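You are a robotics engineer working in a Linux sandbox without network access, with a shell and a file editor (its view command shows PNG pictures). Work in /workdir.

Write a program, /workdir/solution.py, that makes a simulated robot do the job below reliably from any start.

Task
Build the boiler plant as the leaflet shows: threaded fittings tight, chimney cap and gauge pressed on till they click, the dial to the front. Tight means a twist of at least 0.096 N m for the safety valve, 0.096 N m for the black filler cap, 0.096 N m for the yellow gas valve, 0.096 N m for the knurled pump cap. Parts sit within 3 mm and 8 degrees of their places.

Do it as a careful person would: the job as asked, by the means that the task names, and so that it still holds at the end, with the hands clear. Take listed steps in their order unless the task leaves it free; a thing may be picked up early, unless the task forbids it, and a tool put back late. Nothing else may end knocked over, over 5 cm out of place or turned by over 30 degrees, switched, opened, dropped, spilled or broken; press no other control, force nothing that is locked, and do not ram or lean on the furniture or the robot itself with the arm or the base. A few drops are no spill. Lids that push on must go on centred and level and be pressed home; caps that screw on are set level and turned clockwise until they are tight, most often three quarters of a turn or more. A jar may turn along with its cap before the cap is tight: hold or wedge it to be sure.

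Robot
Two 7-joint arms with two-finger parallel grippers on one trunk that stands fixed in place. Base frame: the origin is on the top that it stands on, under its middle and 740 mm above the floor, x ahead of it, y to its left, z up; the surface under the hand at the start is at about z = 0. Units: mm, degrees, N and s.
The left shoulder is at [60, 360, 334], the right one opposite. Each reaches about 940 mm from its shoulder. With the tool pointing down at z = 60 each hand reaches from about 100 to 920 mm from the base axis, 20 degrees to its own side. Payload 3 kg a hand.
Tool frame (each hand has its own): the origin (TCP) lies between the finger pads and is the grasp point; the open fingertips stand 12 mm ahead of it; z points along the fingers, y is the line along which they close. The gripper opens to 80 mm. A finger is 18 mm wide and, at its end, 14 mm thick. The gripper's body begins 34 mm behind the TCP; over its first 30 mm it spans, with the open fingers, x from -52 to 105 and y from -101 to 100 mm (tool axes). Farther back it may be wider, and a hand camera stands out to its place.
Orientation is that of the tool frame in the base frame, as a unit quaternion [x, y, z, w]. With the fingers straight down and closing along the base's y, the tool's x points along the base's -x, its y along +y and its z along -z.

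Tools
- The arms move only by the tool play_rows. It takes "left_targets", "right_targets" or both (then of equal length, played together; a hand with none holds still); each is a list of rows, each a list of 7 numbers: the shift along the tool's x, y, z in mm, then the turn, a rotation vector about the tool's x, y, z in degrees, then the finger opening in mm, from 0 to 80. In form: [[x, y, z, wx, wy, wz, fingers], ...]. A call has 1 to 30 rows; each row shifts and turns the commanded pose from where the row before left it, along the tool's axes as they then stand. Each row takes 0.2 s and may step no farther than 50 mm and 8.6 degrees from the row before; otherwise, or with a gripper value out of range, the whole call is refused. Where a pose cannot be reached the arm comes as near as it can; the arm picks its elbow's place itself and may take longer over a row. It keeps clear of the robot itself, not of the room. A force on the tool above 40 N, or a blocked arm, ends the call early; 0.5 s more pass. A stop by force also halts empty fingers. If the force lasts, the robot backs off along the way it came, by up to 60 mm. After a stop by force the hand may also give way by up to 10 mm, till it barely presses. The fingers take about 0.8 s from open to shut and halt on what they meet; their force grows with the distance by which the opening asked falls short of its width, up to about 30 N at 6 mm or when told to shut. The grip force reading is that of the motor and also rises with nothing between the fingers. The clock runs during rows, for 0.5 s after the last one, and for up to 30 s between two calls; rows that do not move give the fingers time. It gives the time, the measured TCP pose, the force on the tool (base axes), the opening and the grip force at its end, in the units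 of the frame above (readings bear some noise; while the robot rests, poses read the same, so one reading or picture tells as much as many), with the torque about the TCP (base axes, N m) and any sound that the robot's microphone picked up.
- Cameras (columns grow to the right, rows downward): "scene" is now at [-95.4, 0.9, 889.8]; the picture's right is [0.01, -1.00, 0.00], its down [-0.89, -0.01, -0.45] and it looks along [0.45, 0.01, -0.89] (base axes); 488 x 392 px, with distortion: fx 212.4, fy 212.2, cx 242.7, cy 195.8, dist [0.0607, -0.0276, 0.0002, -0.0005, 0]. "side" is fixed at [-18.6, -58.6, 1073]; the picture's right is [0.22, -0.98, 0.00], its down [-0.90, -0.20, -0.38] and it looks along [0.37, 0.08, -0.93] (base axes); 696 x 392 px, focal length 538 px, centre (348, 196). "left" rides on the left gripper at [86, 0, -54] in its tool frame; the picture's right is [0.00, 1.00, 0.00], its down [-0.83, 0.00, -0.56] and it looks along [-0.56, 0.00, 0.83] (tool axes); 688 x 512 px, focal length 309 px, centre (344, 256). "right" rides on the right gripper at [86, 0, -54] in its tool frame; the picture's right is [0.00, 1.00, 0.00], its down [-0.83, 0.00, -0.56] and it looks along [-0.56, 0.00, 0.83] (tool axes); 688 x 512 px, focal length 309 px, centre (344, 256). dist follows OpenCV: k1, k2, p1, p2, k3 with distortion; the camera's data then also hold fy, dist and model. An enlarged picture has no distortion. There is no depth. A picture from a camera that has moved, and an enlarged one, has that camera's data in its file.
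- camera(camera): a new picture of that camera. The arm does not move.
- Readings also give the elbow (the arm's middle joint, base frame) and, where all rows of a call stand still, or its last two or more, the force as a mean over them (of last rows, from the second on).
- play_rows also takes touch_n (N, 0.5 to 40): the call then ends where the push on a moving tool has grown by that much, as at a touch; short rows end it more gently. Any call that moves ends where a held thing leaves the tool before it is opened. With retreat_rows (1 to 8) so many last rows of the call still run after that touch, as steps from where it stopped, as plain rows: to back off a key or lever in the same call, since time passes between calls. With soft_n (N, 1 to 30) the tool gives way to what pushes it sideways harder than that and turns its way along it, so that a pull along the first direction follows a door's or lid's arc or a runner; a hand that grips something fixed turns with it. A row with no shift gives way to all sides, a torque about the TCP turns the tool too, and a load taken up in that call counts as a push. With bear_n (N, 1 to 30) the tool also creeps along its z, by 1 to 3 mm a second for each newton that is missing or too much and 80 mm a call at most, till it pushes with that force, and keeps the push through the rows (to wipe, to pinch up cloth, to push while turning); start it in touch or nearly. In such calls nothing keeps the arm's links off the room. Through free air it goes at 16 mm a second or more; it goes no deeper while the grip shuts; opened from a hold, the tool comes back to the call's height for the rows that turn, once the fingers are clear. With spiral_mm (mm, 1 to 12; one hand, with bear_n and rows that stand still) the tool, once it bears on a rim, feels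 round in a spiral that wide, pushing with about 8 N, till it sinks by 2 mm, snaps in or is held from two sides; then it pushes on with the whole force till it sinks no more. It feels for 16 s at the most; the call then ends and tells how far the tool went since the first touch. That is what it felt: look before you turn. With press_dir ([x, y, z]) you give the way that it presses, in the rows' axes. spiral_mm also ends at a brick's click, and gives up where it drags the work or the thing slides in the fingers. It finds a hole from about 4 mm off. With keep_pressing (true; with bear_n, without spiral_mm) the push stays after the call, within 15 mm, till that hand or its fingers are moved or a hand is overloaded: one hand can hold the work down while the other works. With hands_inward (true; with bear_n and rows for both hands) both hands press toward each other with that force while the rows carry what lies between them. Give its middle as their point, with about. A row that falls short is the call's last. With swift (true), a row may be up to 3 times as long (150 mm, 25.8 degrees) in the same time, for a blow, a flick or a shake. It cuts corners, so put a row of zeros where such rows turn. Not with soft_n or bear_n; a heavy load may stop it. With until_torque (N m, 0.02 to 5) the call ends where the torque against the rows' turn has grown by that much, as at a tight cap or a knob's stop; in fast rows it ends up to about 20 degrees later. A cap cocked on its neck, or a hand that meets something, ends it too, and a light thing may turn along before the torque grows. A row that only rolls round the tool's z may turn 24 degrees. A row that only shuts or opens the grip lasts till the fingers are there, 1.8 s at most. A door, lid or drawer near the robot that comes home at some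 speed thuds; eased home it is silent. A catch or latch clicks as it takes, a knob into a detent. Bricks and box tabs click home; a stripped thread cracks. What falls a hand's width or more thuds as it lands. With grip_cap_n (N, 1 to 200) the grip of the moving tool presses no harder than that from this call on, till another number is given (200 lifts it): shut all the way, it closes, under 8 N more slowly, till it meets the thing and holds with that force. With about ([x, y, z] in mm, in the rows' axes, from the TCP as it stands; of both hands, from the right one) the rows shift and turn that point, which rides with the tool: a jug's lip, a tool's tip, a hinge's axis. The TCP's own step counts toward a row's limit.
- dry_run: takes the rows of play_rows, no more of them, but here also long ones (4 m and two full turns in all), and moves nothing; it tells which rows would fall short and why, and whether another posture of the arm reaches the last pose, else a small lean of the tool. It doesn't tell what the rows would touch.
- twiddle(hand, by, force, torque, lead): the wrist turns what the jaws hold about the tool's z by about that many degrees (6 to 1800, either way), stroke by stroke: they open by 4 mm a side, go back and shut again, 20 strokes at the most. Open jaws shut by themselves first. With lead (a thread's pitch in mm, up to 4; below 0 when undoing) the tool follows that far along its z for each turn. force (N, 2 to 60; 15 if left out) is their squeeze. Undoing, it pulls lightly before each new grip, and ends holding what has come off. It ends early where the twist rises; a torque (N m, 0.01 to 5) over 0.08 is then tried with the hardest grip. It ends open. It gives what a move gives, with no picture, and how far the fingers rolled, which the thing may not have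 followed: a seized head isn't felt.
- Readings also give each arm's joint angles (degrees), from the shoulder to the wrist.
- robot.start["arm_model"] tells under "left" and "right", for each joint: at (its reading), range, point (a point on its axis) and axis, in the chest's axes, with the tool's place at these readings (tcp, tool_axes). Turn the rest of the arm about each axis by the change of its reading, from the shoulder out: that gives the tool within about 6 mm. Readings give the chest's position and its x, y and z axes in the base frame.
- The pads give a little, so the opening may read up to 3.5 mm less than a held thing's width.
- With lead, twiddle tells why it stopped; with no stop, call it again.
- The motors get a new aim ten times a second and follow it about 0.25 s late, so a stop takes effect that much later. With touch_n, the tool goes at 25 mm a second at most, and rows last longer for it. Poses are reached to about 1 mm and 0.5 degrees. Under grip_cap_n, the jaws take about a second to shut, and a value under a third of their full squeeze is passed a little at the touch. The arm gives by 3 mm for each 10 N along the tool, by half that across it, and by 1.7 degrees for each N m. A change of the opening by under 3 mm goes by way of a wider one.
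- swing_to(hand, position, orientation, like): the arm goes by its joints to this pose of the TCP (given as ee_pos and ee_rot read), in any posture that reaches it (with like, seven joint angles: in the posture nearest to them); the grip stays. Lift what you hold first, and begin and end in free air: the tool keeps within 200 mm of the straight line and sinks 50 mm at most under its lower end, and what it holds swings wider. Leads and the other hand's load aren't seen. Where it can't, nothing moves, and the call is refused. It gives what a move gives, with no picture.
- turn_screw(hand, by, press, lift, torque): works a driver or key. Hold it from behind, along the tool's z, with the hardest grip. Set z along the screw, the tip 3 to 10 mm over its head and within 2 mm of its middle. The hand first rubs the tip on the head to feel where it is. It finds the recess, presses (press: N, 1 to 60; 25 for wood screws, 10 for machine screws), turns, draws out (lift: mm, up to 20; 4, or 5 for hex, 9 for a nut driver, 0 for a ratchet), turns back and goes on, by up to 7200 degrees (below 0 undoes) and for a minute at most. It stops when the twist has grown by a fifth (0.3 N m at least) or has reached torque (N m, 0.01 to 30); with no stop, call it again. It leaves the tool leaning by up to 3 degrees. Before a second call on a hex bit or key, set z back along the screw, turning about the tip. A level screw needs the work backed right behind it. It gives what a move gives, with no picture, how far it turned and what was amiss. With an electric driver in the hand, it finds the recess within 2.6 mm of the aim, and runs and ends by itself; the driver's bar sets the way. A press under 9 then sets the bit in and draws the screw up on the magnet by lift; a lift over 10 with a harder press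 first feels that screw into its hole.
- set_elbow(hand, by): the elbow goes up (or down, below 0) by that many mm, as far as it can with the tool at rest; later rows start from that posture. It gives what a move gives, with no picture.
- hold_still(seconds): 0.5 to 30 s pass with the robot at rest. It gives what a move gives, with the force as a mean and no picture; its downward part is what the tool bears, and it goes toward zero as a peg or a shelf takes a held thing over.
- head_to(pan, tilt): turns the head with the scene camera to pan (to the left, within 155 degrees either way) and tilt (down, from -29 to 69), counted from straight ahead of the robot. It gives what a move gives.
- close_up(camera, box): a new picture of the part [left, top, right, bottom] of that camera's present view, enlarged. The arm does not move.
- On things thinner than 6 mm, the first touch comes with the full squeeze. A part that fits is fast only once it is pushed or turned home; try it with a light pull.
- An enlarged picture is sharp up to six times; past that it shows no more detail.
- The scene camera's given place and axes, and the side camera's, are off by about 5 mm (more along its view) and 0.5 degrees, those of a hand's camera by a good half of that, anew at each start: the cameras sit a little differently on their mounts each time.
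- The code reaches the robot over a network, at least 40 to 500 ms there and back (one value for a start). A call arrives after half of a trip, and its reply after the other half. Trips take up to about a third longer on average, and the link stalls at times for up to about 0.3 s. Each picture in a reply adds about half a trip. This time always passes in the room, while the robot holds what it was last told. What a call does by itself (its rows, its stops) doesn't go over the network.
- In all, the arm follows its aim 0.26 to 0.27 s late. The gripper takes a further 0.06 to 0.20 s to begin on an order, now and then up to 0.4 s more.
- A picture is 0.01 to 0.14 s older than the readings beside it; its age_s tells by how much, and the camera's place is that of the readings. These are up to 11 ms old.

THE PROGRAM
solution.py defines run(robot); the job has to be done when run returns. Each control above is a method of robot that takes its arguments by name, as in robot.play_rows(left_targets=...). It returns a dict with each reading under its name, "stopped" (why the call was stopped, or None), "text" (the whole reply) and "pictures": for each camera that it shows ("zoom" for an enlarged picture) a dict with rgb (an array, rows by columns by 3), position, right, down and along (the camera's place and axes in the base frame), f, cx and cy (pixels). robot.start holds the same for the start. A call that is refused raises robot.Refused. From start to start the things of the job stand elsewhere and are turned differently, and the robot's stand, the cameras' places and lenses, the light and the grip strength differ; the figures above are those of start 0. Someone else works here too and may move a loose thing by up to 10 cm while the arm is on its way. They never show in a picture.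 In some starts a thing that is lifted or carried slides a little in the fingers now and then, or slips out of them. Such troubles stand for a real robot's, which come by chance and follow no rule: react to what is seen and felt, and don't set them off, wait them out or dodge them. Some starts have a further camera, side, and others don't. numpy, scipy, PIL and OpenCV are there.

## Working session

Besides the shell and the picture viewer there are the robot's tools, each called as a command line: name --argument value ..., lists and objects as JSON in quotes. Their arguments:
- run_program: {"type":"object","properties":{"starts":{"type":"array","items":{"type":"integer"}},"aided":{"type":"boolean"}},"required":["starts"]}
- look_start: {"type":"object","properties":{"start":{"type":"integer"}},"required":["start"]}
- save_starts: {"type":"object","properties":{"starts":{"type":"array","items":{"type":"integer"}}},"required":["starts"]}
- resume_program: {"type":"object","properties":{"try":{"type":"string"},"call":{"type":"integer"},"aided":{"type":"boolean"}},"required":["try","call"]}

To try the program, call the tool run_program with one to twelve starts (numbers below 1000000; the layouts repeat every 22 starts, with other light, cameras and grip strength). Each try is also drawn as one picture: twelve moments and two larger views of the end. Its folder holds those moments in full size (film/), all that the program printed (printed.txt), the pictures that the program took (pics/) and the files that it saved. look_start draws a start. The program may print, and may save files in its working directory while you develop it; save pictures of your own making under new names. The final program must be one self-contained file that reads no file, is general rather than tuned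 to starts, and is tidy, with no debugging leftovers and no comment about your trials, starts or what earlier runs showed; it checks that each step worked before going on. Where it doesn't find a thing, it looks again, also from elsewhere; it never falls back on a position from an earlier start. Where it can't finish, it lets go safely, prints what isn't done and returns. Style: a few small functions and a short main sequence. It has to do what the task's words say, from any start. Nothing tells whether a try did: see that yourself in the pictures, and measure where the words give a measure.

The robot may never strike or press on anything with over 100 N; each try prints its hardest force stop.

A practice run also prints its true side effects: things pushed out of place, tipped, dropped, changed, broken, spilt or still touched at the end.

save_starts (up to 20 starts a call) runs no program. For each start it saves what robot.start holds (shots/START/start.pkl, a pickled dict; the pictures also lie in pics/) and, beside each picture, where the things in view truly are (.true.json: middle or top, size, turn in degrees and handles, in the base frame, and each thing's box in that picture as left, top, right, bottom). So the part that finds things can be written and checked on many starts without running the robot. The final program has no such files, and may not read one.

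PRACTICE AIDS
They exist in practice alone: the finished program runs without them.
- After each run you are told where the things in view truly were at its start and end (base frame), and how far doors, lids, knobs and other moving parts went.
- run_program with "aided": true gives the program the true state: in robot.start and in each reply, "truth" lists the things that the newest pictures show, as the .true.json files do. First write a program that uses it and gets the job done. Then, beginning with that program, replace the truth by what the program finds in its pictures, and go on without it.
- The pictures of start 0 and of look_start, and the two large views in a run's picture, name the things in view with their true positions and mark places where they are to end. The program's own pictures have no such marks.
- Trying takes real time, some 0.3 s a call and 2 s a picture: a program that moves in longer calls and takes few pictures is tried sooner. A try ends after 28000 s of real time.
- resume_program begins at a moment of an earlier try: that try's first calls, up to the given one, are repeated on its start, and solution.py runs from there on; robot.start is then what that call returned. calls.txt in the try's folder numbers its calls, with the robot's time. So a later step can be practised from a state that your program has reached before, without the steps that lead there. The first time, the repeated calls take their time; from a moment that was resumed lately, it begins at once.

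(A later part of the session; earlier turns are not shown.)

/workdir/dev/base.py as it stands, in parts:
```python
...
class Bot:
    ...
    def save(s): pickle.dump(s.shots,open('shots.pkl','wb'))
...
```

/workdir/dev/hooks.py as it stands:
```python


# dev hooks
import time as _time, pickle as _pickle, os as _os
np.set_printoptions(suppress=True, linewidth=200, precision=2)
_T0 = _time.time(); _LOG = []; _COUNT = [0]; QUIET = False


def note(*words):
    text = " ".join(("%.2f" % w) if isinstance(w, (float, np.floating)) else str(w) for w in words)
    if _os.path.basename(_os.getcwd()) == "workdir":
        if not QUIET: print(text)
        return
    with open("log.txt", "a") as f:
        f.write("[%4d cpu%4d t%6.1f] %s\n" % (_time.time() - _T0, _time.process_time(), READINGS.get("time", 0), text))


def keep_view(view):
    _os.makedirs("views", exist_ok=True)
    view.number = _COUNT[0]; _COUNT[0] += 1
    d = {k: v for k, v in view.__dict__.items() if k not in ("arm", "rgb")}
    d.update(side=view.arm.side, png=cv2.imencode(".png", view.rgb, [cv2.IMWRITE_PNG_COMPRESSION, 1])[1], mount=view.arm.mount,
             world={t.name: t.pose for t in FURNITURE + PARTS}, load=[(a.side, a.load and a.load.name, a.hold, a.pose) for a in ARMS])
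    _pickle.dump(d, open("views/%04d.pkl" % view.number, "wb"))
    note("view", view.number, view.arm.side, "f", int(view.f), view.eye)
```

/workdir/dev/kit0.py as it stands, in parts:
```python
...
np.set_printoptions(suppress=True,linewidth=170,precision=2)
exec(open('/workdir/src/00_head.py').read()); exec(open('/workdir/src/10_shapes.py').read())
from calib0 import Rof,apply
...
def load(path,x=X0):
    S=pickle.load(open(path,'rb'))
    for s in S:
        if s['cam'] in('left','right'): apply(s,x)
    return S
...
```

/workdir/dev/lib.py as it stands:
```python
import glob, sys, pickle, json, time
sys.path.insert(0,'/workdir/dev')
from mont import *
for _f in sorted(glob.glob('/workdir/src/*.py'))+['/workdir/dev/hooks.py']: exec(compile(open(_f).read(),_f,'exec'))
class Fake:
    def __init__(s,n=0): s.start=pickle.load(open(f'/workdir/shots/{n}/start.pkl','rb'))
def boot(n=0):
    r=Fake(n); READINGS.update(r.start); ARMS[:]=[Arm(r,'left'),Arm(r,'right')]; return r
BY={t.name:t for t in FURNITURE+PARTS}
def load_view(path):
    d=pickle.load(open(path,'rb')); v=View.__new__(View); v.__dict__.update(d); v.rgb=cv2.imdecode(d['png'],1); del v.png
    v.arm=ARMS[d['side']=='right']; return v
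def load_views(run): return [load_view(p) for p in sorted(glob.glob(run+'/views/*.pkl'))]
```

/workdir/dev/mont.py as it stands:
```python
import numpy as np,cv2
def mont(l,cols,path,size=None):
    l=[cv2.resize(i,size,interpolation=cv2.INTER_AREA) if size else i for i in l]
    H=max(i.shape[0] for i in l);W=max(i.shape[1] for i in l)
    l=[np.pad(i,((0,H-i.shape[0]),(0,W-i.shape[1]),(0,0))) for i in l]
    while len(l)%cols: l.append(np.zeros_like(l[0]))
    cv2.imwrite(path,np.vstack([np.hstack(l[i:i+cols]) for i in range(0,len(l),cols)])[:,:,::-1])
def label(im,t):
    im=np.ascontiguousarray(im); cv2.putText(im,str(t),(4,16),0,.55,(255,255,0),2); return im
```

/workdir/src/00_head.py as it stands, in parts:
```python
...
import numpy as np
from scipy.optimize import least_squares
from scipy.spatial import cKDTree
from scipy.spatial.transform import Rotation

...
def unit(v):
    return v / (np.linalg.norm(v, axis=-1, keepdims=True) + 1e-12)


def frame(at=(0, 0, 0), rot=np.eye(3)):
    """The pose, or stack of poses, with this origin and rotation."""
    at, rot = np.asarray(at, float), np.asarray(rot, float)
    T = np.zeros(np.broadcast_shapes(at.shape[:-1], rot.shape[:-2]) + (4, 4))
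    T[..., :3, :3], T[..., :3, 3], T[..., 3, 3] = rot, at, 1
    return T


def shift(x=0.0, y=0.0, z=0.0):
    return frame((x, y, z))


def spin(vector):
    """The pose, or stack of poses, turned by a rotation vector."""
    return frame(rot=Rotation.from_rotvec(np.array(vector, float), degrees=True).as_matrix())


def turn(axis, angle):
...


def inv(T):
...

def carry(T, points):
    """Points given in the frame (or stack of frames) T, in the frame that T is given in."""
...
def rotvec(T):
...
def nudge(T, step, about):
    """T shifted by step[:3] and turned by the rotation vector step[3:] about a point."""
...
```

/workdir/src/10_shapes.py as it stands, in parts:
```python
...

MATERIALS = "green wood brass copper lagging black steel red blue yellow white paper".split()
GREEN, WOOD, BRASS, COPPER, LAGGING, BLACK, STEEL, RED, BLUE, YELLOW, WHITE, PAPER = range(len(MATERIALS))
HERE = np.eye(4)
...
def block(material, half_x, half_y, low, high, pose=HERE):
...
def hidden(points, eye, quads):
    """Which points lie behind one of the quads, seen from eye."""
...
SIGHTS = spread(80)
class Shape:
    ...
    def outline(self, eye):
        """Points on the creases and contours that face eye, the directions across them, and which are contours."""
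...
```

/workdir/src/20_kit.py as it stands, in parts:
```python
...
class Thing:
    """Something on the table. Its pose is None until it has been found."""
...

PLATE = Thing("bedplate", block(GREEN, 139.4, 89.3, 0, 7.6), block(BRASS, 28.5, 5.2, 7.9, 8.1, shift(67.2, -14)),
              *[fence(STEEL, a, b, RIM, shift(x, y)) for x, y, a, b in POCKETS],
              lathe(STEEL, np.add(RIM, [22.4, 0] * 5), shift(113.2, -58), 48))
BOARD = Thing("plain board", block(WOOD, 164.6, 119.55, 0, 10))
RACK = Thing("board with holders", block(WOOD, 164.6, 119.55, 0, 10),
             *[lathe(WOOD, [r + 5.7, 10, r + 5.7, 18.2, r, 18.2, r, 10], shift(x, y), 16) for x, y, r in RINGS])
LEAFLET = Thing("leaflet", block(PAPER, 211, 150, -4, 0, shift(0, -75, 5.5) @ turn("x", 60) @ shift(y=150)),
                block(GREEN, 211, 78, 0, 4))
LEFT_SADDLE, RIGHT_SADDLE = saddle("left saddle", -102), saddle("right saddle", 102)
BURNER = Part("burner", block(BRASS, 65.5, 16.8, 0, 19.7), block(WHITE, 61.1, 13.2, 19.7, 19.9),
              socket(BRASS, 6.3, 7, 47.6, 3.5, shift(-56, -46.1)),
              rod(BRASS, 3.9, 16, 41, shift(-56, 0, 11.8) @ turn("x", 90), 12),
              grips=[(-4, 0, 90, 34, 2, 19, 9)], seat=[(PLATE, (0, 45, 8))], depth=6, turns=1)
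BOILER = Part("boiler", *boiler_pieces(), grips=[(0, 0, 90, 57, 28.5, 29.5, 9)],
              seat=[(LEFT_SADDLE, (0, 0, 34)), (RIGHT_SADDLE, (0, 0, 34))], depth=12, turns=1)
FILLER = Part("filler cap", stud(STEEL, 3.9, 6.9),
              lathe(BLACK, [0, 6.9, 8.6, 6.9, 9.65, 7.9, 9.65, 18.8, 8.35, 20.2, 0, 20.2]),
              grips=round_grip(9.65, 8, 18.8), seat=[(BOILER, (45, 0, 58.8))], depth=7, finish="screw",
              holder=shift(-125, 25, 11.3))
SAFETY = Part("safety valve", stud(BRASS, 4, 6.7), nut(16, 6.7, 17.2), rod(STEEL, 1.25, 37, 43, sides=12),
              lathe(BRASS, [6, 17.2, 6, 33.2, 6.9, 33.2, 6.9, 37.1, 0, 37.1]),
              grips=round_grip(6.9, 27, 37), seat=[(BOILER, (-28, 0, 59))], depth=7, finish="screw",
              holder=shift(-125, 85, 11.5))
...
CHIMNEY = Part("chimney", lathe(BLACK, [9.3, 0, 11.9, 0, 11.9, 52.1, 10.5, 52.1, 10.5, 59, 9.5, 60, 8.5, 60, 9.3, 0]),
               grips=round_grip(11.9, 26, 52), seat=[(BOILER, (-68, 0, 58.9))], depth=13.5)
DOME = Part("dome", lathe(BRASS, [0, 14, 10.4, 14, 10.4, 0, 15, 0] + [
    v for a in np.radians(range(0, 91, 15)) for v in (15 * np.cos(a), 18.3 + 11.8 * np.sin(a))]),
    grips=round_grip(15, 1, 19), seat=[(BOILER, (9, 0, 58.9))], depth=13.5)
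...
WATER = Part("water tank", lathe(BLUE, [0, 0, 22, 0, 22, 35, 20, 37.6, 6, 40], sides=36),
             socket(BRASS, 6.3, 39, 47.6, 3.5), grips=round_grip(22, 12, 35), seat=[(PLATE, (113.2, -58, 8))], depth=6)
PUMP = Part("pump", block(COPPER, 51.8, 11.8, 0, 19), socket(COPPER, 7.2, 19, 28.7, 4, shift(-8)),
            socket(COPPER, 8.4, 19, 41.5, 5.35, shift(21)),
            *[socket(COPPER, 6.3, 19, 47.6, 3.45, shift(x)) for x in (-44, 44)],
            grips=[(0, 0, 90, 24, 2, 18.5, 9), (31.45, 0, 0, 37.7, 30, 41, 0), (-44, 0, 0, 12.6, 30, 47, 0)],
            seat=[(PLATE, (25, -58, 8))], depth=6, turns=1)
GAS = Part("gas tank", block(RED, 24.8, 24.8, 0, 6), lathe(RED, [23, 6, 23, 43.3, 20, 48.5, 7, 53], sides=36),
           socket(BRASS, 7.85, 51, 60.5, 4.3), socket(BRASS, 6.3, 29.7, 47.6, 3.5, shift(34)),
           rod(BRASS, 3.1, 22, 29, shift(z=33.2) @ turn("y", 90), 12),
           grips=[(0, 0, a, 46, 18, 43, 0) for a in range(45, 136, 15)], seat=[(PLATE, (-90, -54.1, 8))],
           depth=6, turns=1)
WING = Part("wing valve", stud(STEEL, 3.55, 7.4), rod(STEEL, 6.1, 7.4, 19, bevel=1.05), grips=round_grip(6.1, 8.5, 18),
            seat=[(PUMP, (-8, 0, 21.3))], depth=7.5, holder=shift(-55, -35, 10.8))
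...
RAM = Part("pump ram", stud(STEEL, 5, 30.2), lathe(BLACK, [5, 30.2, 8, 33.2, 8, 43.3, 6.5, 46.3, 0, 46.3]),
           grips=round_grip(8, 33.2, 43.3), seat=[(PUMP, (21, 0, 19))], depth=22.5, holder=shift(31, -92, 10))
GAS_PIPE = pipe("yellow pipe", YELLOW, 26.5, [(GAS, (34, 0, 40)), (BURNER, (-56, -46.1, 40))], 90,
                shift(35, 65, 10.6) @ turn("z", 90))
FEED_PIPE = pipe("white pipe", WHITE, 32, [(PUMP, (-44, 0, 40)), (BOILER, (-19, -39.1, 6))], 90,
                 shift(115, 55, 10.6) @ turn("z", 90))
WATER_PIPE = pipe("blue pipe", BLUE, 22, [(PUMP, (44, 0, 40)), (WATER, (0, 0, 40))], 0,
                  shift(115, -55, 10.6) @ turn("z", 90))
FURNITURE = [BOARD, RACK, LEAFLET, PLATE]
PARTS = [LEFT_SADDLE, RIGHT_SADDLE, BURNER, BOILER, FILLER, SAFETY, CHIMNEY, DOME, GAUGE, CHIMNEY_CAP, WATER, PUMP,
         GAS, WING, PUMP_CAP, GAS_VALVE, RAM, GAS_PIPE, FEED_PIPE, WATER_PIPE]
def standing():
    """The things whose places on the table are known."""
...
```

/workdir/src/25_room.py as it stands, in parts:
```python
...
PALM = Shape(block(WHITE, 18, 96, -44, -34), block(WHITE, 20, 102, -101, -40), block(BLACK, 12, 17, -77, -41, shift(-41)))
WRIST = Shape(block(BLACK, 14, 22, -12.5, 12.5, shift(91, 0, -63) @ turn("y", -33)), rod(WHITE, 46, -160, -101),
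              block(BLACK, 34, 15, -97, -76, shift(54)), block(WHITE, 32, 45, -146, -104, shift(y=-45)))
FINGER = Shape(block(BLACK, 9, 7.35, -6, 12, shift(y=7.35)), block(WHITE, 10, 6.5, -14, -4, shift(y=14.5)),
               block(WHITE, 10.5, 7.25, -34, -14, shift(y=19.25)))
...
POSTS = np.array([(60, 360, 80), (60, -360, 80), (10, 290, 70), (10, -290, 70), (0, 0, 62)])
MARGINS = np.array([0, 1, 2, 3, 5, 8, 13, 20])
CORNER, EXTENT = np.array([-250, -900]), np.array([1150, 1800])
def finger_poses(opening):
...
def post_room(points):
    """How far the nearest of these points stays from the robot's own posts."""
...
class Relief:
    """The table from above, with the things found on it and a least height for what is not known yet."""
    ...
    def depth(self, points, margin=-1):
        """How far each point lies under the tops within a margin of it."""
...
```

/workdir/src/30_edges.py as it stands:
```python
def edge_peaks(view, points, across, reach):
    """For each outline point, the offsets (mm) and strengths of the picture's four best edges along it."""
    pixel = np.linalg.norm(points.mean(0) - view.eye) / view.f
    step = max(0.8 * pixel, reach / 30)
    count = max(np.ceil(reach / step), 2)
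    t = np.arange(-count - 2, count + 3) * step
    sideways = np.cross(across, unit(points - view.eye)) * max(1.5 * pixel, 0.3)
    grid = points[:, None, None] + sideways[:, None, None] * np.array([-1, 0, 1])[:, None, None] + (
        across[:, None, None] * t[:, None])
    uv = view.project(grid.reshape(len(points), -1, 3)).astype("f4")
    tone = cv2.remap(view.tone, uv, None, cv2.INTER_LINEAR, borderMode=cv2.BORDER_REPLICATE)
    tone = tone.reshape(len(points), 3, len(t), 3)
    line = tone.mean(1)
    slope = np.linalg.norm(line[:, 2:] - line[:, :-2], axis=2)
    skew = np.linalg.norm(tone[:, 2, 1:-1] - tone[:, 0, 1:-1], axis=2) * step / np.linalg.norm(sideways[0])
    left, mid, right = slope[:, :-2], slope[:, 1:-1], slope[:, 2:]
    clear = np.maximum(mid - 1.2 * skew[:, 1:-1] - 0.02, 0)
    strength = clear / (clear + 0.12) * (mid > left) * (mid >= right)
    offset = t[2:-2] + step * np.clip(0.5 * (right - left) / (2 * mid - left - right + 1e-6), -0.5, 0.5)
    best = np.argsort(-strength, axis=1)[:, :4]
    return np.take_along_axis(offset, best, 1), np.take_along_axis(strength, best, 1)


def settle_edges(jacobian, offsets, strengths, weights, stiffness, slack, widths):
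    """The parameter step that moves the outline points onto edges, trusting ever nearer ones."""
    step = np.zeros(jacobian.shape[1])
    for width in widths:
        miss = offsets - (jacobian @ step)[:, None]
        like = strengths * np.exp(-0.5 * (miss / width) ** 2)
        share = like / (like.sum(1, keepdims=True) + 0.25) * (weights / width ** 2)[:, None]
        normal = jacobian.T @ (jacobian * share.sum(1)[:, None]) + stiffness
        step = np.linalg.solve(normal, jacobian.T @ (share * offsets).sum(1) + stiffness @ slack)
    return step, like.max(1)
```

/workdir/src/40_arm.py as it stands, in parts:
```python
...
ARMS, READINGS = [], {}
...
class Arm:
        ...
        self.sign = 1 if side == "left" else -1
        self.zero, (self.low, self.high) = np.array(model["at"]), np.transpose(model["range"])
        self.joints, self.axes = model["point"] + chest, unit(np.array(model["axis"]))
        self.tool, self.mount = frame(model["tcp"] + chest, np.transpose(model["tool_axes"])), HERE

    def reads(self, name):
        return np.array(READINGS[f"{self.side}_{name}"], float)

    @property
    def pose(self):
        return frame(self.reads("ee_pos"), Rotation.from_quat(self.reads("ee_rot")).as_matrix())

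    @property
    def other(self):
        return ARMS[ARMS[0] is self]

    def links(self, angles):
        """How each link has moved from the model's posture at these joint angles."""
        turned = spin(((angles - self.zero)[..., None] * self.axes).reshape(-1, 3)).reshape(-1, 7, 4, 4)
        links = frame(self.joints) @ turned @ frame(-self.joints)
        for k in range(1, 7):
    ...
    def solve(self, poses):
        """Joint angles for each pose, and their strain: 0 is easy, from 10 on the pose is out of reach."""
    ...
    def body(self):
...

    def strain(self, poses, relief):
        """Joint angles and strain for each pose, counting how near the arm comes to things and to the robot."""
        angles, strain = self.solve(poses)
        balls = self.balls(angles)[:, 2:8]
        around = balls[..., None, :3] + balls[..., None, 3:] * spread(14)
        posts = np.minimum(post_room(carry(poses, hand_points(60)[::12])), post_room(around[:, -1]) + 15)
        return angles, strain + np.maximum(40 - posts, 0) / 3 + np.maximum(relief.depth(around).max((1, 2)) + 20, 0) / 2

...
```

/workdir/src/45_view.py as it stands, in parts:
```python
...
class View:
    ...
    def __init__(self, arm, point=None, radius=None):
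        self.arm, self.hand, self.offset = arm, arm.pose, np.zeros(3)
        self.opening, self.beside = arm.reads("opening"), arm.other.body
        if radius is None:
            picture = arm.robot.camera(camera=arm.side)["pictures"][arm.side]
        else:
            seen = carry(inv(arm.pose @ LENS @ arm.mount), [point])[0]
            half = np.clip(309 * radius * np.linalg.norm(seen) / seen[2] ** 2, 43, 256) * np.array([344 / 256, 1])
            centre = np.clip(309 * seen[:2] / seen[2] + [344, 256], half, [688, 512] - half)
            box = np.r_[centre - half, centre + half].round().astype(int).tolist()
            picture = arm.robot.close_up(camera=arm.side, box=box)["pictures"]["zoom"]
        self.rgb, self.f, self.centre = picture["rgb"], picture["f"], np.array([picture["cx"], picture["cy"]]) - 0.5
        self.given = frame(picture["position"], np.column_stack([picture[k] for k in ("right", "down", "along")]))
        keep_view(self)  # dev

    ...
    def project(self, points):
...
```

```bash
cd /workdir; git add -A >/dev/null; git commit -qm "robot layer" ; rm src/30_edges.py
cat > src/50_edges.py <<'EOF'


# ---------------------------------------------------------------- fitting outlines to the pictures' edges

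def in_sight(view, points, things):
    """Which points show in a picture, with neither these things nor the robot in front of them."""
    uv, eye = view.project(points), view.eye
    shown = (uv > 3).all(1) & (uv < np.array(view.rgb.shape[1::-1]) - 4).all(1)
    rays, bodies = unit(points - eye), view.robot_parts + [(thing.shape, thing.pose) for thing in things]
    for shape, pose in bodies:
        toward = carry(pose, [shape.middle])[0] - eye
        near = shown & (np.linalg.norm(np.cross(rays, toward), axis=1) < shape.radius)
        if near.any():
            back = inv(pose)
            shown[near] = ~hidden(carry(back, points[near]), carry(back, [eye])[0], shape.quads)
    toward = view.arm_balls[:, :3] - eye
    along = np.clip(rays @ toward.T, 0, np.linalg.norm(points - eye, axis=1)[:, None])
    return shown & (np.linalg.norm(rays[:, None] * along[..., None] - toward, axis=2) > view.arm_balls[:, 3]).all(1)


def visible_outline(thing, view, most=400):
    """Points of a thing's outline that show in a picture, the directions across them (own axes), and weights."""
    points, across, contour = thing.shape.outline(carry(inv(thing.pose), [view.eye])[0])
    uv = view.project(carry(thing.pose, points))
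    keep = np.nonzero((uv > 3).all(1) & (uv < view.rgb.shape[1::-1]).all(1))[0]
    keep = keep[::len(keep) // most + 1]
    keep = keep[in_sight(view, carry(thing.pose, points[keep]), standing())]
    return points[keep], across[keep], np.where(contour[keep], 0.1, 0.06)


def edge_peaks(view, points, across, reach):
    """For each outline point, the offsets (mm) and strengths of the picture's four best edges along it."""
    pixel = np.linalg.norm(points.mean(0) - view.eye) / view.f
    step = max(0.8 * pixel, reach / 20)
    count = max(np.ceil(reach / step), 2)
    t = np.arange(-count - 3, count + 4) * step
    sideways = np.cross(across, unit(points - view.eye)) * max(1.5 * pixel, 0.3)
    grid = (points[:, None] + sideways[:, None] * np.c_[[-1, 0, 1]])[:, :, None] + across[:, None, None] * t[:, None]
    uv = view.project(grid.reshape(len(points), -1, 3).astype("f4"))
    tone = cv2.remap(view.rgb, uv, None, cv2.INTER_LINEAR, borderMode=cv2.BORDER_REPLICATE).astype("f4")
    tone = (tone / (tone.mean(1, keepdims=True) + 25)).reshape(len(points), 3, len(t), 3)
    tone = (tone[:, :, :-2] + 2 * tone[:, :, 1:-1] + tone[:, :, 2:]) / 4
    line = tone.mean(1)
    slope = np.linalg.norm(line[:, 2:] - line[:, :-2], axis=2)
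    skew = np.linalg.norm(tone[:, 2, 2:-2] - tone[:, 0, 2:-2], axis=2) * step / np.linalg.norm(sideways[0])
    left, mid, right = slope[:, :-2], slope[:, 1:-1], slope[:, 2:]
    clear = np.maximum(mid - 1.2 * skew - 0.02, 0)
    strength = clear / (clear + 0.12) * (mid > left) * (mid >= right)
    offset = t[3:-3] + step * np.clip(0.5 * (right - left) / (2 * mid - left - right + 1e-6), -0.5, 0.5)
    best = np.argsort(-strength, axis=1)[:, :4]
    return np.take_along_axis(offset, best, 1), np.take_along_axis(strength, best, 1), np.full(len(points), pixel)


def settle_edges(rates, offsets, strengths, pixels, weights, stiffness, slack, reach):
    """The parameter step that moves the outline points onto edges, trusting ever nearer ones."""
    step = np.zeros(rates.shape[1])
    for width in np.geomspace(reach / 2, reach / 6, 8):
        width = np.hypot(width, 0.5 * pixels)[:, None]
        like = strengths * np.exp(-0.5 * ((offsets - (rates @ step)[:, None]) / width) ** 2)
        share = like / (like.sum(1, keepdims=True) + 0.25) * weights[:, None] / width ** 2
        normal = rates.T @ (rates * share.sum(1)[:, None]) + stiffness
        step = np.linalg.solve(normal, rates.T @ (share * offsets).sum(1) + stiffness @ slack)
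    return step, like.max(1)


def play(across, up, tilt, yaw, axes=HERE):
    """The stiffness of a pose that is trusted to so many mm and degrees along and about these axes."""
    both = np.kron(np.eye(2), axes[:3, :3])
    return both @ np.diag(1 / np.r_[np.broadcast_to(across, 2), up, np.broadcast_to(tilt, 2), yaw] ** 2) @ both.T


FLAT, LOOSE, FIXED = play(20, 0.02, 0.01, 10), play(8, 4, 10, 15), play(0.2, 0.2, 0.1, 0.1)


def fit_outlines(stiffness, views, reaches, mounts=None, most=400):
    """Moves things, each as freely as its stiffness allows, till their outlines lie on the pictures' edges.

    Each picture may shift a little, and the cameras' mounts move too if their stiffness is given.
    Returns how well each thing's outline is borne out, from 0 to 1.
    """
    things = list(stiffness)
    blocks = [stiffness[t] for t in things] + [FIXED * 1e6 if mounts is None else mounts] * 2 + [np.eye(3) / 0.3 ** 2] * len(views)
    moved, first = np.zeros(sum(map(len, blocks))), np.cumsum([0] + [len(b) for b in blocks])
    for view in views:
        view.offset = np.zeros(3)
    for number, reach in enumerate(reaches):
        if number < 2:
            outlines = [(i, j, *visible_outline(thing, view, most)) for i, thing in enumerate(things)
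                        for j, view in enumerate(views)]
        rows, middles = [], [thing.middle for thing in things]
        for i, j, points, across, weights in (o for o in outlines if len(o[2]) > 3):
            view, pose = views[j], things[i].pose
            points, across = carry(pose, points), across @ pose[:3, :3].T
            rates, lens = np.zeros((len(points), len(moved)), "f4"), view.pose[:3, :3]
            mount, own = first[len(things) + ARMS.index(view.arm)], first[len(things) + 2 + j]
            rates[:, first[i]:first[i] + 6] = np.c_[across, np.radians(np.cross(points - middles[i], across))]
            rates[:, mount:mount + 6] = -np.c_[across @ lens, np.radians(np.cross(points - view.eye, across)) @ lens]
            rates[:, own:own + 3] = -across
            rows.append((rates, *edge_peaks(view, points, across, reach), weights, np.full(len(points), i)))
        if not rows:
            return dict.fromkeys(things, 0.0)
        *data, owner = map(np.concatenate, zip(*rows))
        step, like = settle_edges(*data, block_diag(*blocks), -moved, reach)
        moved += step
        steps = np.split(step, first[1:-1])
        for thing, middle, part in zip(things, middles, steps):
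            thing.pose = nudge(thing.pose, part, middle)
        for arm, part in zip(ARMS, steps[len(things):]):
            arm.mount = arm.mount @ frame(part[:3]) @ spin(part[3:])
        for view, part in zip(views, steps[len(things) + 2:]):
            view.offset = view.offset + part
    return {thing: like[owner == i].sum() / (np.sum(owner == i) + 5) for i, thing in enumerate(things)}
EOF
python3 - <<'EOF'
p='/workdir/src/00_head.py'; s=open(p).read()
s=s.replace("from scipy.optimize import least_squares\nfrom scipy.spatial import cKDTree\n","from scipy.linalg import block_diag\n")
open(p,'w').write(s)
p='/workdir/src/45_view.py'; s=open(p).read()
s=s.replace('''        self.opening, self.beside = arm.reads("opening"), arm.other.body
''','''        self.robot_parts = [part for each in ARMS for part in each.solids] + [(WRIST, arm.other.pose)]
        self.arm_balls = np.concatenate([arm.body[:5], arm.other.body[:10], POST_BALLS])
''')
open(p,'w').write(s)
p='/workdir/src/40_arm.py'; s=open(p).read()
s=s.replace('''    def strain(self''','''    @property
    def solids(self):
        return [(PALM, self.pose)] + [(FINGER, pose) for pose in self.pose @ finger_poses(self.reads("opening"))]

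    def strain(self''')
open(p,'w').write(s)
p='/workdir/src/25_room.py'; s=open(p).read()
s=s.replace('''MARGINS =''','''POST_BALLS = np.array([(x, y, z, r) for x, y, r in POSTS for z in range(15, 100 if x == 10 else 400, 50)])
MARGINS =''',1)
open(p,'w').write(s)
p='/workdir/src/20_kit.py'; s=open(p).read()
s=s.replace('PLATE = Thing("bedplate", block(GREEN,','PLATE = Thing("bedplate", block(ENAMEL,')
open(p,'w').write(s)
p='/workdir/src/10_shapes.py'; s=open(p).read()
s=s.replace('"green wood','"green enamel wood').replace('GREEN, WOOD, BRASS','GREEN, ENAMEL, WOOD, BRASS')
open(p,'w').write(s)
p='/workdir/dev/hooks.py'; s=open(p).read()
s=s.replace('''("arm", "rgb")}''','''("arm", "rgb", "robot_parts", "colours")}
    d["parts"] = [([PALM, FINGER, WRIST].index(s), p) for s, p in view.robot_parts]''')
open(p,'w').write(s)
EOF
cat >> dev/lib.py <<'EOF'
_lv=load_view
def load_view(path):
    v=_lv(path)
    if hasattr(v,'parts'): v.robot_parts=[([PALM,FINGER,WRIST][k],p) for k,p in v.parts]
    else:
        v.robot_parts=[(PALM,v.hand)]+[(FINGER,p) for p in v.hand@finger_poses(v.opening)]
        v.arm_balls=np.concatenate([v.beside,POST_BALLS])
    return v
TRUE={'boiler bedplate':PLATE,'ceramic burner':BURNER,'copper boiler':BOILER,'steam dome':DOME,'black chimney':CHIMNEY,'red gas tank':GAS,'blue water tank':WATER,'hand pump':PUMP,'wing valve':WING,'pump ram':RAM,'yellow gas pipe':GAS_PIPE,'white feed pipe':FEED_PIPE,'blue water pipe':WATER_PIPE,'safety valve':SAFETY,'black filler cap':FILLER,'boiler saddle':LEFT_SADDLE}
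def truth(n):
    out={}
    for f in glob.glob(f'/workdir/shots/{n%22}/pics/*.true.json'):
        for t in json.load(open(f))['things']:
            if t['name'] not in TRUE: continue
            th=TRUE[t['name']]
            if th is LEFT_SADDLE and th in out and out[th]['centre']!=t['centre']: th=RIGHT_SADDLE
            out[th]=t
    return out
def true_pose(th,t): return frame(t['centre'])@turn('z',t['yaw'])@frame(-th.shape.middle)
def reset():
    for t in FURNITURE+PARTS: t.pose=None
    for a in ARMS: a.mount=HERE
def draw(v,things=None,k=1):
    im=cv2.resize(v.rgb,None,fx=k,fy=k,interpolation=cv2.INTER_CUBIC) if k!=1 else v.rgb.copy()
    for t in things or standing():
        p,_,_=visible_outline(t,v,2000)
        for u in (v.project(carry(t.pose,p))+.5)*k-.5: cv2.circle(im,tuple(int(round(x*8)) for x in u),4,(0,255,255),-1,16,3)
    return im
def crop(v,p,rad,things=None,px=200,tag=''):
    u=v.project(np.array([p],float))[0]; z=px/2/(rad*v.f/np.linalg.norm(p-v.eye))
    M=np.array([[-z,0,px/2+z*u[0]],[0,-z,px/2+z*u[1]]]); im=cv2.convertScaleAbs(cv2.warpAffine(v.rgb,M,(px,px),flags=cv2.INTER_CUBIC),alpha=1.25)
    for t in things or []:
        q,_,_=visible_outline(t,v,600)
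        if len(q):
            for w in v.project(carry(t.pose,q))@M[:,:2].T+M[:,2]: cv2.circle(im,tuple(int(round(x*8)) for x in w),4,(0,255,255),-1,16,3)
    return label(im,tag) if tag else im
RUNS={0:'013_start0',2:'013_start2',**{n:f'014_start{n}' for n in (1,3,4,5,6,7,8,9,10,15,18,19)}}
EOF
cat > dev/p1.py <<'EOF'
exec(open('/workdir/dev/lib.py').read())
import os; os.makedirs('/workdir/data',exist_ok=True)
boot(0)
for n in map(int,sys.argv[1:]):
    reset(); V=load_views('/workdir/runs/'+RUNS[n]); tr=truth(n); t0=time.time()
    dy={0:0,1:-50,2:150,3:-50,4:0,5:100,6:50,7:50,8:-50,9:150,10:50,15:-50,18:150,19:-50}[n]
    for th,t in tr.items():
        if t['tilt']==0: th.pose=true_pose(th,t)
    BOARD.pose=shift(374.9,299+dy)@turn('z',12); RACK.pose=shift(374.1,-300.6+dy)@turn('z',12); LEAFLET.pose=shift(608,dy,0)@turn('z',-90)
    PLATE.pose[2,3]=0
    s=fit_outlines({t:FLAT for t in (PLATE,BOARD,RACK)},V,[12,6,3,2],play(4,4,.4,.4),200)
    t1=time.time()
    print(n,'%.1fs'%(t1-t0),{k.name:round(v,2) for k,v in s.items()},[np.r_[a.mount[:3,3],rotvec(a.mount)] for a in ARMS])
    print('  ',[(t.pose[:2,3],rotvec(t.pose)[2].round(1)) for t in (PLATE,BOARD,RACK)],np.abs([v.offset for v in V]).max(0))
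    for t in standing():
        if t in PARTS: s[t]=fit_outlines({t:LOOSE},V,[3,2])[t]
    print('  ','%.1fs'%(time.time()-t1),' '.join('%s %.2f %.1f'%(t.name,s[t],np.linalg.norm(t.middle-tr[t]['centre'])) for t in PARTS if t in s))
    pickle.dump(({t.name:t.pose for t in standing()},[a.mount for a in ARMS]),open(f'/workdir/data/true{n}.pkl','wb'))
    mont([draw(V[i])[::-1,::-1] for i in (0,4,10,15)],2,'/workdir/tmp/a.png')
EOF
python3 dev/p1.py 1 0
```

```text
1 2.4s {'bedplate': np.float64(0.47), 'plain board': np.float64(0.57), 'board with holders': np.float64(0.44)} [array([-0.67,  1.74,  4.05,  0.25, -0.05,  0.06]), array([-2.42,  1.26, -3.01, -0.03, -0.19,  0.06])]
   [(array([380.12, -49.97]), np.float64(-90.0)), (array([375.3 , 250.23]), np.float64(12.0)), (array([ 375.26, -350.62]), np.float64(12.0))] [0.18 0.32 0.21]
   5.1s left saddle 0.43 1.1 right saddle 0.49 0.2 burner 0.47 0.8 boiler 0.35 1.3 safety valve 0.32 1.1 chimney 0.41 0.8 water tank 0.42 1.4 pump 0.42 1.3 gas tank 0.43 0.8 wing valve 0.32 0.9 pump ram 0.52 0.7 yellow pipe 0.32 0.5 blue pipe 0.33 0.9
0 1.9s {'bedplate': np.float64(0.48), 'plain board': np.float64(0.59), 'board with holders': np.float64(0.45)} [array([ 0.28,  3.3 , -5.4 ,  0.08, -0.09,  0.15]), array([ 0.19,  0.96, -1.6 , -0.01,  0.19, -0.14])]
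   [(array([379.71,  -0.68]), np.float64(-90.1)), (array([375.21, 298.88]), np.float64(12.0)), (array([ 374.4 , -300.77]), np.float64(11.9))] [0.31 0.22 0.2 ]
   5.8s left saddle 0.43 0.8 right saddle 0.47 0.8 burner 0.45 1.0 boiler 0.32 1.4 safety valve 0.31 1.1 chimney 0.43 1.2 dome 0.54 1.0 water tank 0.39 0.9 pump 0.37 0.9 gas tank 0.45 1.1 wing valve 0.32 0.8 pump ram 0.53 1.0 white pipe 0.30 0.8bash: git: command not found
bash: git: command not found
```

```bash
cd /workdir; export OMP_NUM_THREADS=1 OPENBLAS_NUM_THREADS=1; (python3 dev/p1.py 2 3 4 5 6 7 > tmp/o1.txt &  python3 dev/p1.py 8 9 10 15 19 18 > tmp/o2.txt; wait); cat tmp/o1.txt tmp/o2.txt | sed 's/np.float64//g; s/array//g' | grep -v '^   [0-9]' | cut -c1-210
```

```text
2 2.7s {'bedplate': (0.5), 'plain board': (0.17), 'board with holders': (0.12)} [([ 0.37,  0.96,  6.19, -0.08,  0.12, -0.06]), ([ 2.05,  0.95, -5.93, -0.2 ,  0.05,  0.02])]
   [(([254.28,  99.86]), (21.7)), (([362.77, 438.78]), (15.4)), (([ 365.18, -154.38]), (12.1))] [0.15 0.15 0.11]
3 1.2s {'bedplate': (0.5), 'plain board': (0.64), 'board with holders': (0.44)} [([-4.23,  1.41, -0.53,  0.19, -0.22, -0.02]), ([-0.93,  2.04,  1.76, -0.14, -0.08, -0.44])]
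   [(([379.27, -48.77]), (-89.8)), (([380.99, 259.98]), (10.0)), (([ 381.04, -356.21]), (11.1))] [0.41 0.32 0.21]
4 1.4s {'bedplate': (0.5), 'plain board': (0.62), 'board with holders': (0.46)} [([ 0.82,  2.18, -2.59,  0.15, -0.01,  0.01]), ([ 2.39, -0.36,  3.15, -0.05, -0.1 ,  0.03])]
   [(([380.08,  -0.06]), (-90.1)), (([374.9 , 306.59]), (8.6)), (([ 368.41, -308.89]), (9.1))] [0.24 0.2  0.1 ]
5 1.5s {'bedplate': (0.51), 'plain board': (0.61), 'board with holders': (0.47)} [([ 2.02,  0.54, -7.44,  0.02,  0.08,  0.05]), ([ 0.03,  1.08,  1.84,  0.21,  0.01, -0.01])]
   [(([320.14,  83.47]), (-14.9)), (([374.04, 399.47]), (12.1)), (([ 373.97, -208.77]), (10.5))] [0.2  0.29 0.18]
6 1.7s {'bedplate': (0.47), 'plain board': (0.56), 'board with holders': (0.48)} [([-0.06, -0.82, -1.15,  0.17,  0.04,  0.18]), ([ 2.2 ,  0.77, -2.35, -0.06, -0.13,  0.14])]
   [(([379.55,  49.4 ]), (-90.1)), (([370.13, 354.03]), (13.3)), (([ 374.3 , -251.07]), (12.0))] [0.31 0.29 0.22]
7 1.5s {'bedplate': (0.5), 'plain board': (0.64), 'board with holders': (0.43)} [([-1.34,  1.65, -4.88, -0.07, -0.09, -0.2 ]), ([-5.14,  2.  ,  1.01,  0.31, -0.03, -0.07])]
   [(([379.61,  51.2 ]), (-89.9)), (([374.01, 351.24]), (12.1)), (([ 375.35, -248.8 ]), (12.1))] [0.35 0.3  0.25]
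8 1.6s {'bedplate': (0.5), 'plain board': (0.62), 'board with holders': (0.46)} [([ 0.  ,  2.55, -2.6 , -0.02,  0.1 , -0.04]), ([-0.37,  2.18,  0.68,  0.06, -0.18,  0.06])]
   [(([380.43, -49.96]), (-89.9)), (([375.17, 250.37]), (12.1)), (([ 375.98, -350.67]), (12.1))] [0.22 0.34 0.21]
9 1.3s {'bedplate': (0.46), 'plain board': (0.55), 'board with holders': (0.45)} [([-1.29, -0.45,  0.26, -0.31, -0.15,  0.03]), ([ 1.75, -0.64, -2.35, -0.02,  0.32, -0.11])]
   [(([379.75, 150.49]), (-89.9)), (([374.59, 450.56]), (12.1)), (([ 375.16, -150.09]), (12.0))] [0.2  0.27 0.15]
10 1.4s {'bedplate': (0.53), 'plain board': (0.61), 'board with holders': (0.5)} [([ 1.25,  2.36, -1.41, -0.17, -0.25,  0.22]), ([ 0.66, -1.42,  2.27, -0.04, -0.19, -0.19])]
   [(([380.19,  49.88]), (-89.9)), (([374.82, 349.96]), (12.1)), (([ 376.  , -250.52]), (12.1))] [0.21 0.23 0.18]
15 1.2s {'bedplate': (0.49), 'plain board': (0.55), 'board with holders': (0.47)} [([ 1.14,  2.83,  0.15, -0.09, -0.12, -0.06]), ([ 0.78,  3.34, -1.05, -0.08,  0.17, -0.04])]
   [(([380.11, -49.74]), (-89.8)), (([374.22, 249.99]), (12.2)), (([ 372.3 , -355.73]), (12.6))] [0.31 0.28 0.23]
19 1.2s {'bedplate': (0.49), 'plain board': (0.58), 'board with holders': (0.44)} [([ 4.29, -1.29, -3.41,  0.17,  0.13,  0.03]), ([ 1.11,  0.49,  8.27,  0.14, -0.24, -0.02])]
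   [(([339.26, -80.3 ]), (-0.0)), (([359.43, 256.24]), (9.7)), (([ 375.39, -350.73]), (12.0))] [0.23 0.3  0.18]
18 1.9s {'bedplate': (0.53), 'plain board': (0.65), 'board with holders': (0.48)} [([-0.68, -0.89, -0.15,  0.41,  0.09,  0.13]), ([-3.23,  0.35,  1.46,  0.14,  0.2 , -0.28])]
   [(([329.93, 159.02]), (169.7)), (([373.27, 450.72]), (12.2)), (([ 375.02, -149.4 ]), (12.1))] [0.27 0.29 0.19]
```

View /workdir/tmp/a.png

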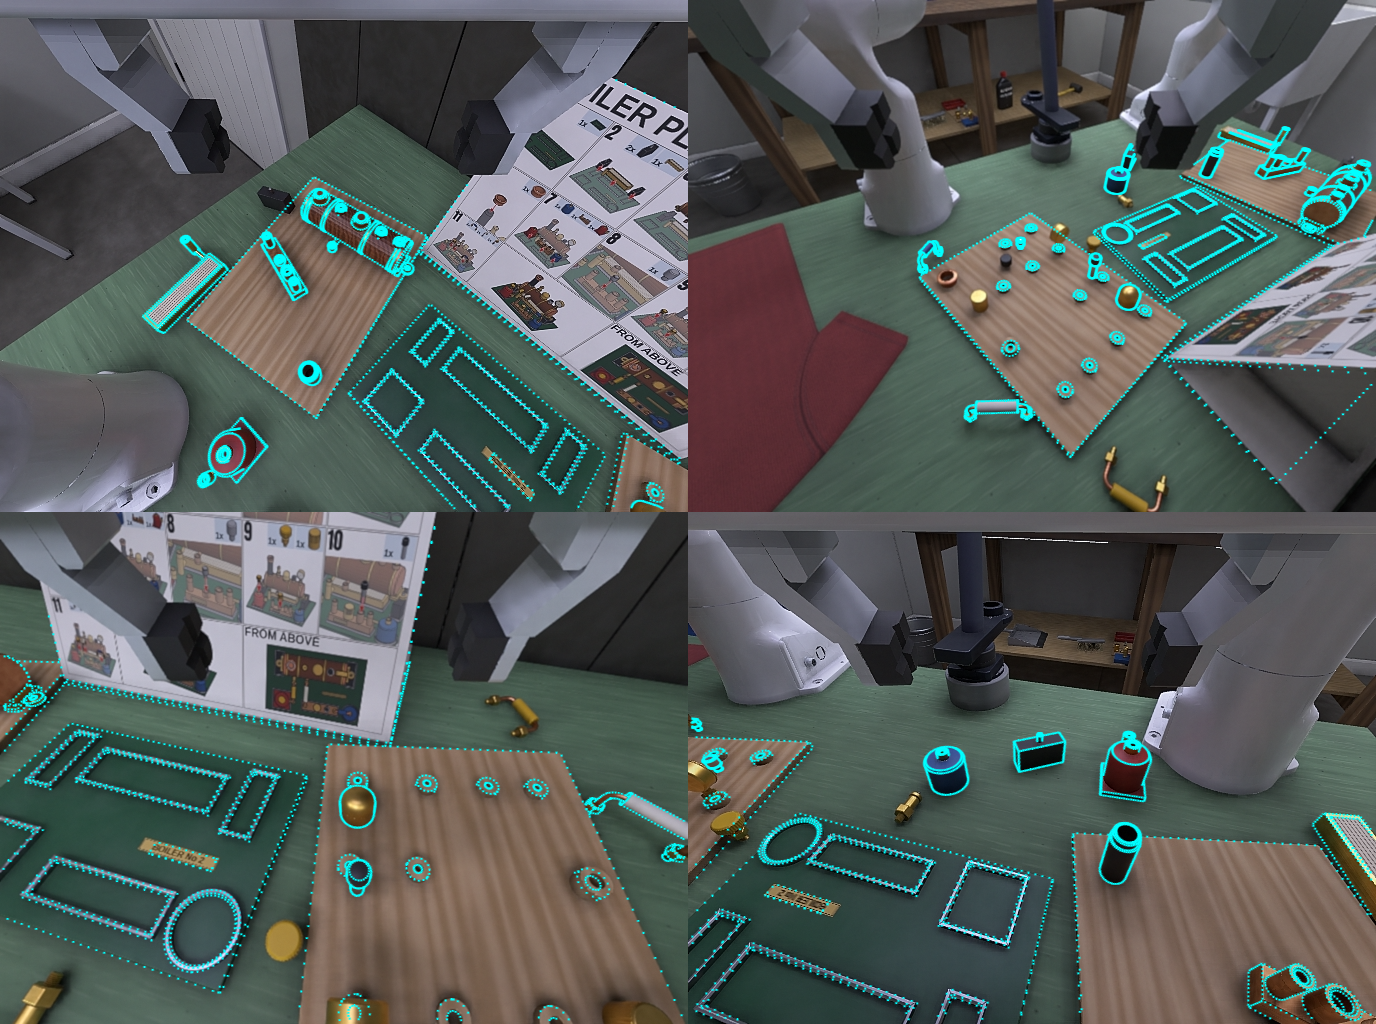

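```bash
cd /workdir; export OMP_NUM_THREADS=1 OPENBLAS_NUM_THREADS=1; sed -i 's/block(BRASS, 28.5, 5.2, 7.9, 8.1, shift(67.2, -14))/block(BRASS, 35, 6, 7.9, 8.1, shift(65, -14))/' src/20_kit.py
cat > dev/p2.py <<'EOF'
# colour samples
exec(open('/workdir/dev/lib.py').read())
boot(0); rng=np.random.default_rng(0); out=[]; which=sys.argv[1]
for n in map(int,sys.argv[2:]):
    reset(); V=load_views('/workdir/runs/'+RUNS[n]); W,M=pickle.load(open(f'/workdir/data/{which}{n}.pkl','rb'))
    for k,p in W.items(): BY[k].pose=p
    for a,m in zip(ARMS,M): a.mount=m
    R=Relief(); g=np.c_[rng.uniform(100,660,4000),rng.uniform(-420,640,4000),np.zeros(4000)]; g=g[(R.depth(g,2)<=0)&(post_room(g[:,None])>10)]
    for v in V:
        def take(P,mat,who):
            ok=in_sight(v,P,standing())&(np.linalg.norm(P-v.eye,axis=1)<620); u=v.project(P[ok]).round().astype(int)
            out.append(np.c_[v.rgb[u[:,1],u[:,0]],np.broadcast_to(mat,len(P))[ok],np.tile([n,v.arm.side=='right',who],(ok.sum(),1))].astype('i2'))
        take(g[rng.choice(len(g),400)],GREEN,-1)
        for t in standing():
            p,m,sh=t.shape.dabs; s=unit(carry(inv(t.pose),[v.eye])[0]-t.shape.middle); w=sh[np.argmax(SIGHTS@s)]
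            if w.sum()==0: continue
            k=rng.choice(len(p),150 if t in PARTS else 300,p=w/w.sum()); take(carry(t.pose,p[k]),m[k],(FURNITURE+PARTS).index(t))
np.save(f'/workdir/data/col_{which}{sys.argv[2]}.npy',np.concatenate(out))
EOF
(python3 dev/p2.py true 0 1 3 4 5 6 7 & python3 dev/p2.py true 8 9 10 15 18 19; wait)
python3 - <<'EOF'
exec(open('/workdir/dev/lib.py').read())
D=np.concatenate([np.load(f) for f in glob.glob('data/col_true*.npy')])
for n in np.unique(D[:,4]):
    for c in (0,1):
        d=D[(D[:,4]==n)&(D[:,5]==c)]; print(n,c,*[np.median(d[d[:,3]==m,:3],axis=0).astype(int) for m in (GREEN,ENAMEL,WOOD,PAPER,BLACK,RED)])
EOF
```

```text
0 0 [74 90 82] [49 72 62] [130 106  92] [162 160 174] [29 27 26] [77 29 28]
0 1 [77 94 83] [45 66 58] [131 106  90] [142 135 144] [41 38 42] [-9223372036854775808 -9223372036854775808 -9223372036854775808]
1 0 [72 81 68] [41 58 48] [113  86  69] [147 137 142] [28 22 21] [71 25 20]
1 1 [83 96 79] [51 72 59] [138 108  85] [154 142 143] [36 37 34] [38  6  2]
3 0 [69 84 74] [45 71 60] [130 106  89] [162 161 169] [27 25 23] [64 22 19]
3 1 [ 83 102  84] [50 77 64] [138 113  90] [153 148 150] [40 37 38] [79 31 28]
4 0 [75 89 78] [46 68 59] [132 106  90] [159 156 164] [25 22 20] [83 27 24]
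4 1 [80 94 80] [47 68 58] [139 107  88] [143 129 128] [38 34 35] [87 25 22]
5 0 [105 120 100] [72 93 82] [175 136 110] [200 182 187] [38 32 30] [-9223372036854775808 -9223372036854775808 -9223372036854775808]
5 1 [104 107  81] [76 86 68] [174 122  91] [158 120 107] [52 40 39] [-9223372036854775808 -9223372036854775808 -9223372036854775808]
6 0 [ 93 112 102] [57 84 76] [158 130 115] [184 180 198] [35 33 34] [97 36 34]
6 1 [ 99 117 100] [62 89 77] [168 135 112] [183 165 169] [38 38 40] [-9223372036854775808 -9223372036854775808 -9223372036854775808]
7 0 [76 94 84] [44 66 60] [133 108  94] [159 157 172] [24 21 20] [63 22 21]
7 1 [78 97 85] [46 70 62] [134 110  95] [132 126 129] [40 38 43] [-9223372036854775808 -9223372036854775808 -9223372036854775808]
8 0 [70 78 67] [46 68 55] [130 100  81] [157 146 148] [27 23 20] [-9223372036854775808 -9223372036854775808 -9223372036854775808]
8 1 [ 81 101  86] [48 74 63] [133 110  89] [151 150 154] [34 35 36] [-9223372036854775808 -9223372036854775808 -9223372036854775808]
9 0 [62 78 68] [37 58 50] [113  94  78] [127 126 134] [22 21 20] [56 28 26]
9 1 [80 96 82] [48 76 64] [142 113  94] [168 163 170] [29 32 32] [-9223372036854775808 -9223372036854775808 -9223372036854775808]
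10 0 [ 87 105  87] [58 85 70] [147 117  94] [188 180 183] [30 27 24] [72 26 22]
10 1 [82 97 78] [47 71 57] [144 112  87] [150 141 136] [36 35 35] [70 24 19]
15 0 [73 82 68] [47 62 53] [125  94  76] [152 137 140] [28 24 20] [73 30 27]
15 1 [85 98 81] [52 73 61] [148 114  91] [159 146 141] [32 27 25] [71 23 18]
18 0 [ 91 108  88] [60 82 69] [149 118  94] [187 179 179] [32 28 24] [91 33 28]
18 1 [83 95 75] [49 71 57] [145 111  86] [149 126 110] [38 32 32] [-9223372036854775808 -9223372036854775808 -9223372036854775808]
19 0 [80 94 85] [53 79 69] [146 118 102] [177 172 187] [32 28 26] [77 28 26]
19 1 [73 93 85] [49 72 68] [120 101  88] [129 132 144] [32 34 40] [-9223372036854775808 -9223372036854775808 -9223372036854775808]
numpy/_core/fromnumeric.py:3860: RuntimeWarning: Mean of empty slice.
  return _methods._mean(a, axis=axis, dtype=dtype,
numpy/_core/_methods.py:136: RuntimeWarning: invalid value encountered in divide
  ret = um.true_divide(
<stdin>:5: RuntimeWarning: invalid value encountered in cast
```

```bash
cd /workdir; export OMP_NUM_THREADS=1 OPENBLAS_NUM_THREADS=1
cat > dev/p3.py <<'EOF'
exec(open('/workdir/dev/lib.py').read())
D=np.concatenate([np.load(f) for f in glob.glob(f'data/col_{sys.argv[1]}*.npy')]); C=D[:,:3].astype(float)
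for n in np.unique(D[:,4]):
    for c in (0,1):
        k=(D[:,4]==n)&(D[:,5]==c); C[k]*=np.array([80,96,82])/np.median(C[k&(D[:,3]==GREEN)],axis=0)
L=np.log(np.minimum(C,255)+12)*100; F=np.c_[L[:,0]-L[:,1],L[:,2]-L[:,1],L[:,1]]
def dens(F,g): return g[:,0]*np.exp(-.5*(((F[:,None]-g[:,1:4])/g[:,4:])**2).sum(2))/g[:,4:].prod(1)
rng=np.random.default_rng(0); G={}
def gmm(X,K,bg):
    best=None
    for rep in range(4):
        g=np.c_[np.full(K,1/K),X[rng.choice(len(X),K)],np.tile([12,12,25.],(K,1))]
        o=bg(X)
        for it in range(40):
            p=dens(X,g); tot=p.sum(1)+o; r=p/tot[:,None]; w=r.sum(0)+1e-6; mu=r.T@X/w[:,None]
            g=np.c_[w/w.sum(),mu,np.sqrt(np.maximum(r.T@X**2/w[:,None]-mu**2,0)+np.array([2.5,3,8])**2)]
        if best is None or np.log(tot).sum()>best[0]: best=(np.log(tot).sum(),g)
    return best[1]
for m in [GREEN,ENAMEL,WOOD,RED,BLUE,YELLOW,BLACK,BRASS,LAGGING,COPPER,WHITE,STEEL,PAPER]:
    k=D[:,3]==m
    if m==WHITE: k&=(F[:,0]<15)&(F[:,2]>450)
    if m==STEEL: k&=(F[:,0]<15)&(F[:,2]>400)&(F[:,0]>-8)
    if m==WOOD: k&=F[:,1]>-30
    if m==ENAMEL: k&=F[:,0]<-8
    if m==PAPER: k&=(F[:,2]>440)&(abs(F[:,0])<12)
    X=F[k]; X=X[rng.choice(len(X),8000)]
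    others=[g for j,g in G.items() if j in (GREEN,ENAMEL,WOOD) and (m>WOOD or j==GREEN and m==WOOD)]+([G[j] for j in (BRASS,LAGGING) if j in G] if m in(COPPER,) else [])
    G[m]=g=gmm(X,{PAPER:1,WHITE:2,RED:3,BLUE:3,YELLOW:3,GREEN:3,ENAMEL:3,WOOD:3,STEEL:3,LAGGING:3}.get(m,4),lambda X: 2e-7+sum(.12*dens(X,g).sum(1) for g in others))
    G[m]=g=g[np.argsort(g[:,3])]; g[:,0]*=100
    print('    %s: [%s],'%(MATERIALS[m].upper(),', '.join(str(tuple(int(round(x)) for x in r)) for r in g))); g[:,0]/=100
# scatter picture
ims=[]
for m in range(len(MATERIALS)):
    k=np.nonzero(D[:,3]==m)[0]
    if not len(k): continue
    k=rng.choice(k,6000); im=np.full((300,520,3),255,'u1')
    for f,c in zip(F[k],np.minimum(C[k]*1.3,255)):
        cv2.circle(im,(int(100+f[0]*1.1),int(110-f[1]*1.1)),0,c.tolist(),-1); cv2.circle(im,(int(370+(f[0]-f[1])*.6),int(290-(f[2]-260)*.9)),0,c.tolist(),-1)
    cv2.line(im,(100,0),(100,300),(200,200,200)); cv2.line(im,(0,110),(260,110),(200,200,200)); cv2.putText(im,MATERIALS[m],(4,16),0,.6,(0,0,0),1); ims.append(im)
mont(ims,3,'tmp/a.png')
EOF
python3 dev/p3.py true
```

```text
    GREEN: [(3, 4, -19, 425, 12, 9, 40), (8, 2, 0, 444, 3, 4, 37), (88, -17, -14, 469, 3, 4, 16)],
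    ENAMEL: [(5, -25, -14, 388, 9, 9, 28), (61, -35, -14, 440, 6, 4, 15), (34, -19, -5, 454, 5, 5, 19)],
    WOOD: [(3, 17, -23, 396, 9, 5, 28), (10, 21, -18, 449, 4, 5, 27), (87, 19, -17, 482, 3, 4, 16)],
    RED: [(65, 87, -9, 351, 13, 7, 28), (12, 32, -9, 407, 18, 7, 34), (23, 67, 3, 425, 12, 5, 23)],
    BLUE: [(46, -22, 28, 391, 15, 11, 34), (31, -35, 49, 428, 7, 6, 20), (22, -20, 41, 460, 5, 5, 18)],
    YELLOW: [(15, 23, -75, 430, 9, 23, 17), (55, 24, -87, 481, 3, 13, 22), (30, 18, -55, 502, 5, 11, 16)],
    BLACK: [(29, 10, -6, 354, 7, 7, 18), (26, -8, -7, 355, 7, 7, 46), (13, 19, -13, 365, 6, 8, 45), (33, 2, 9, 413, 4, 5, 33)],
    BRASS: [(52, 22, -67, 423, 14, 15, 23), (8, -2, -34, 423, 7, 10, 27), (24, 18, -43, 478, 6, 10, 34), (17, 6, -13, 521, 4, 13, 21)],
    LAGGING: [(64, 42, -26, 402, 6, 8, 29), (18, 30, -43, 415, 11, 17, 51), (18, 30, -8, 444, 6, 8, 17)],
    COPPER: [(5, 59, -65, 362, 7, 14, 25), (34, 48, -50, 403, 7, 9, 20), (33, 36, -34, 419, 10, 8, 20), (28, 31, -25, 467, 6, 6, 30)],
    WHITE: [(7, 6, -3, 469, 6, 5, 14), (93, 5, -1, 516, 3, 5, 16)],
    STEEL: [(22, 1, -11, 433, 8, 6, 16), (45, 0, 6, 457, 5, 6, 28), (33, 1, 6, 521, 4, 6, 25)],
    PAPER: [(100, 3, 3, 512, 4, 4, 24)],
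```

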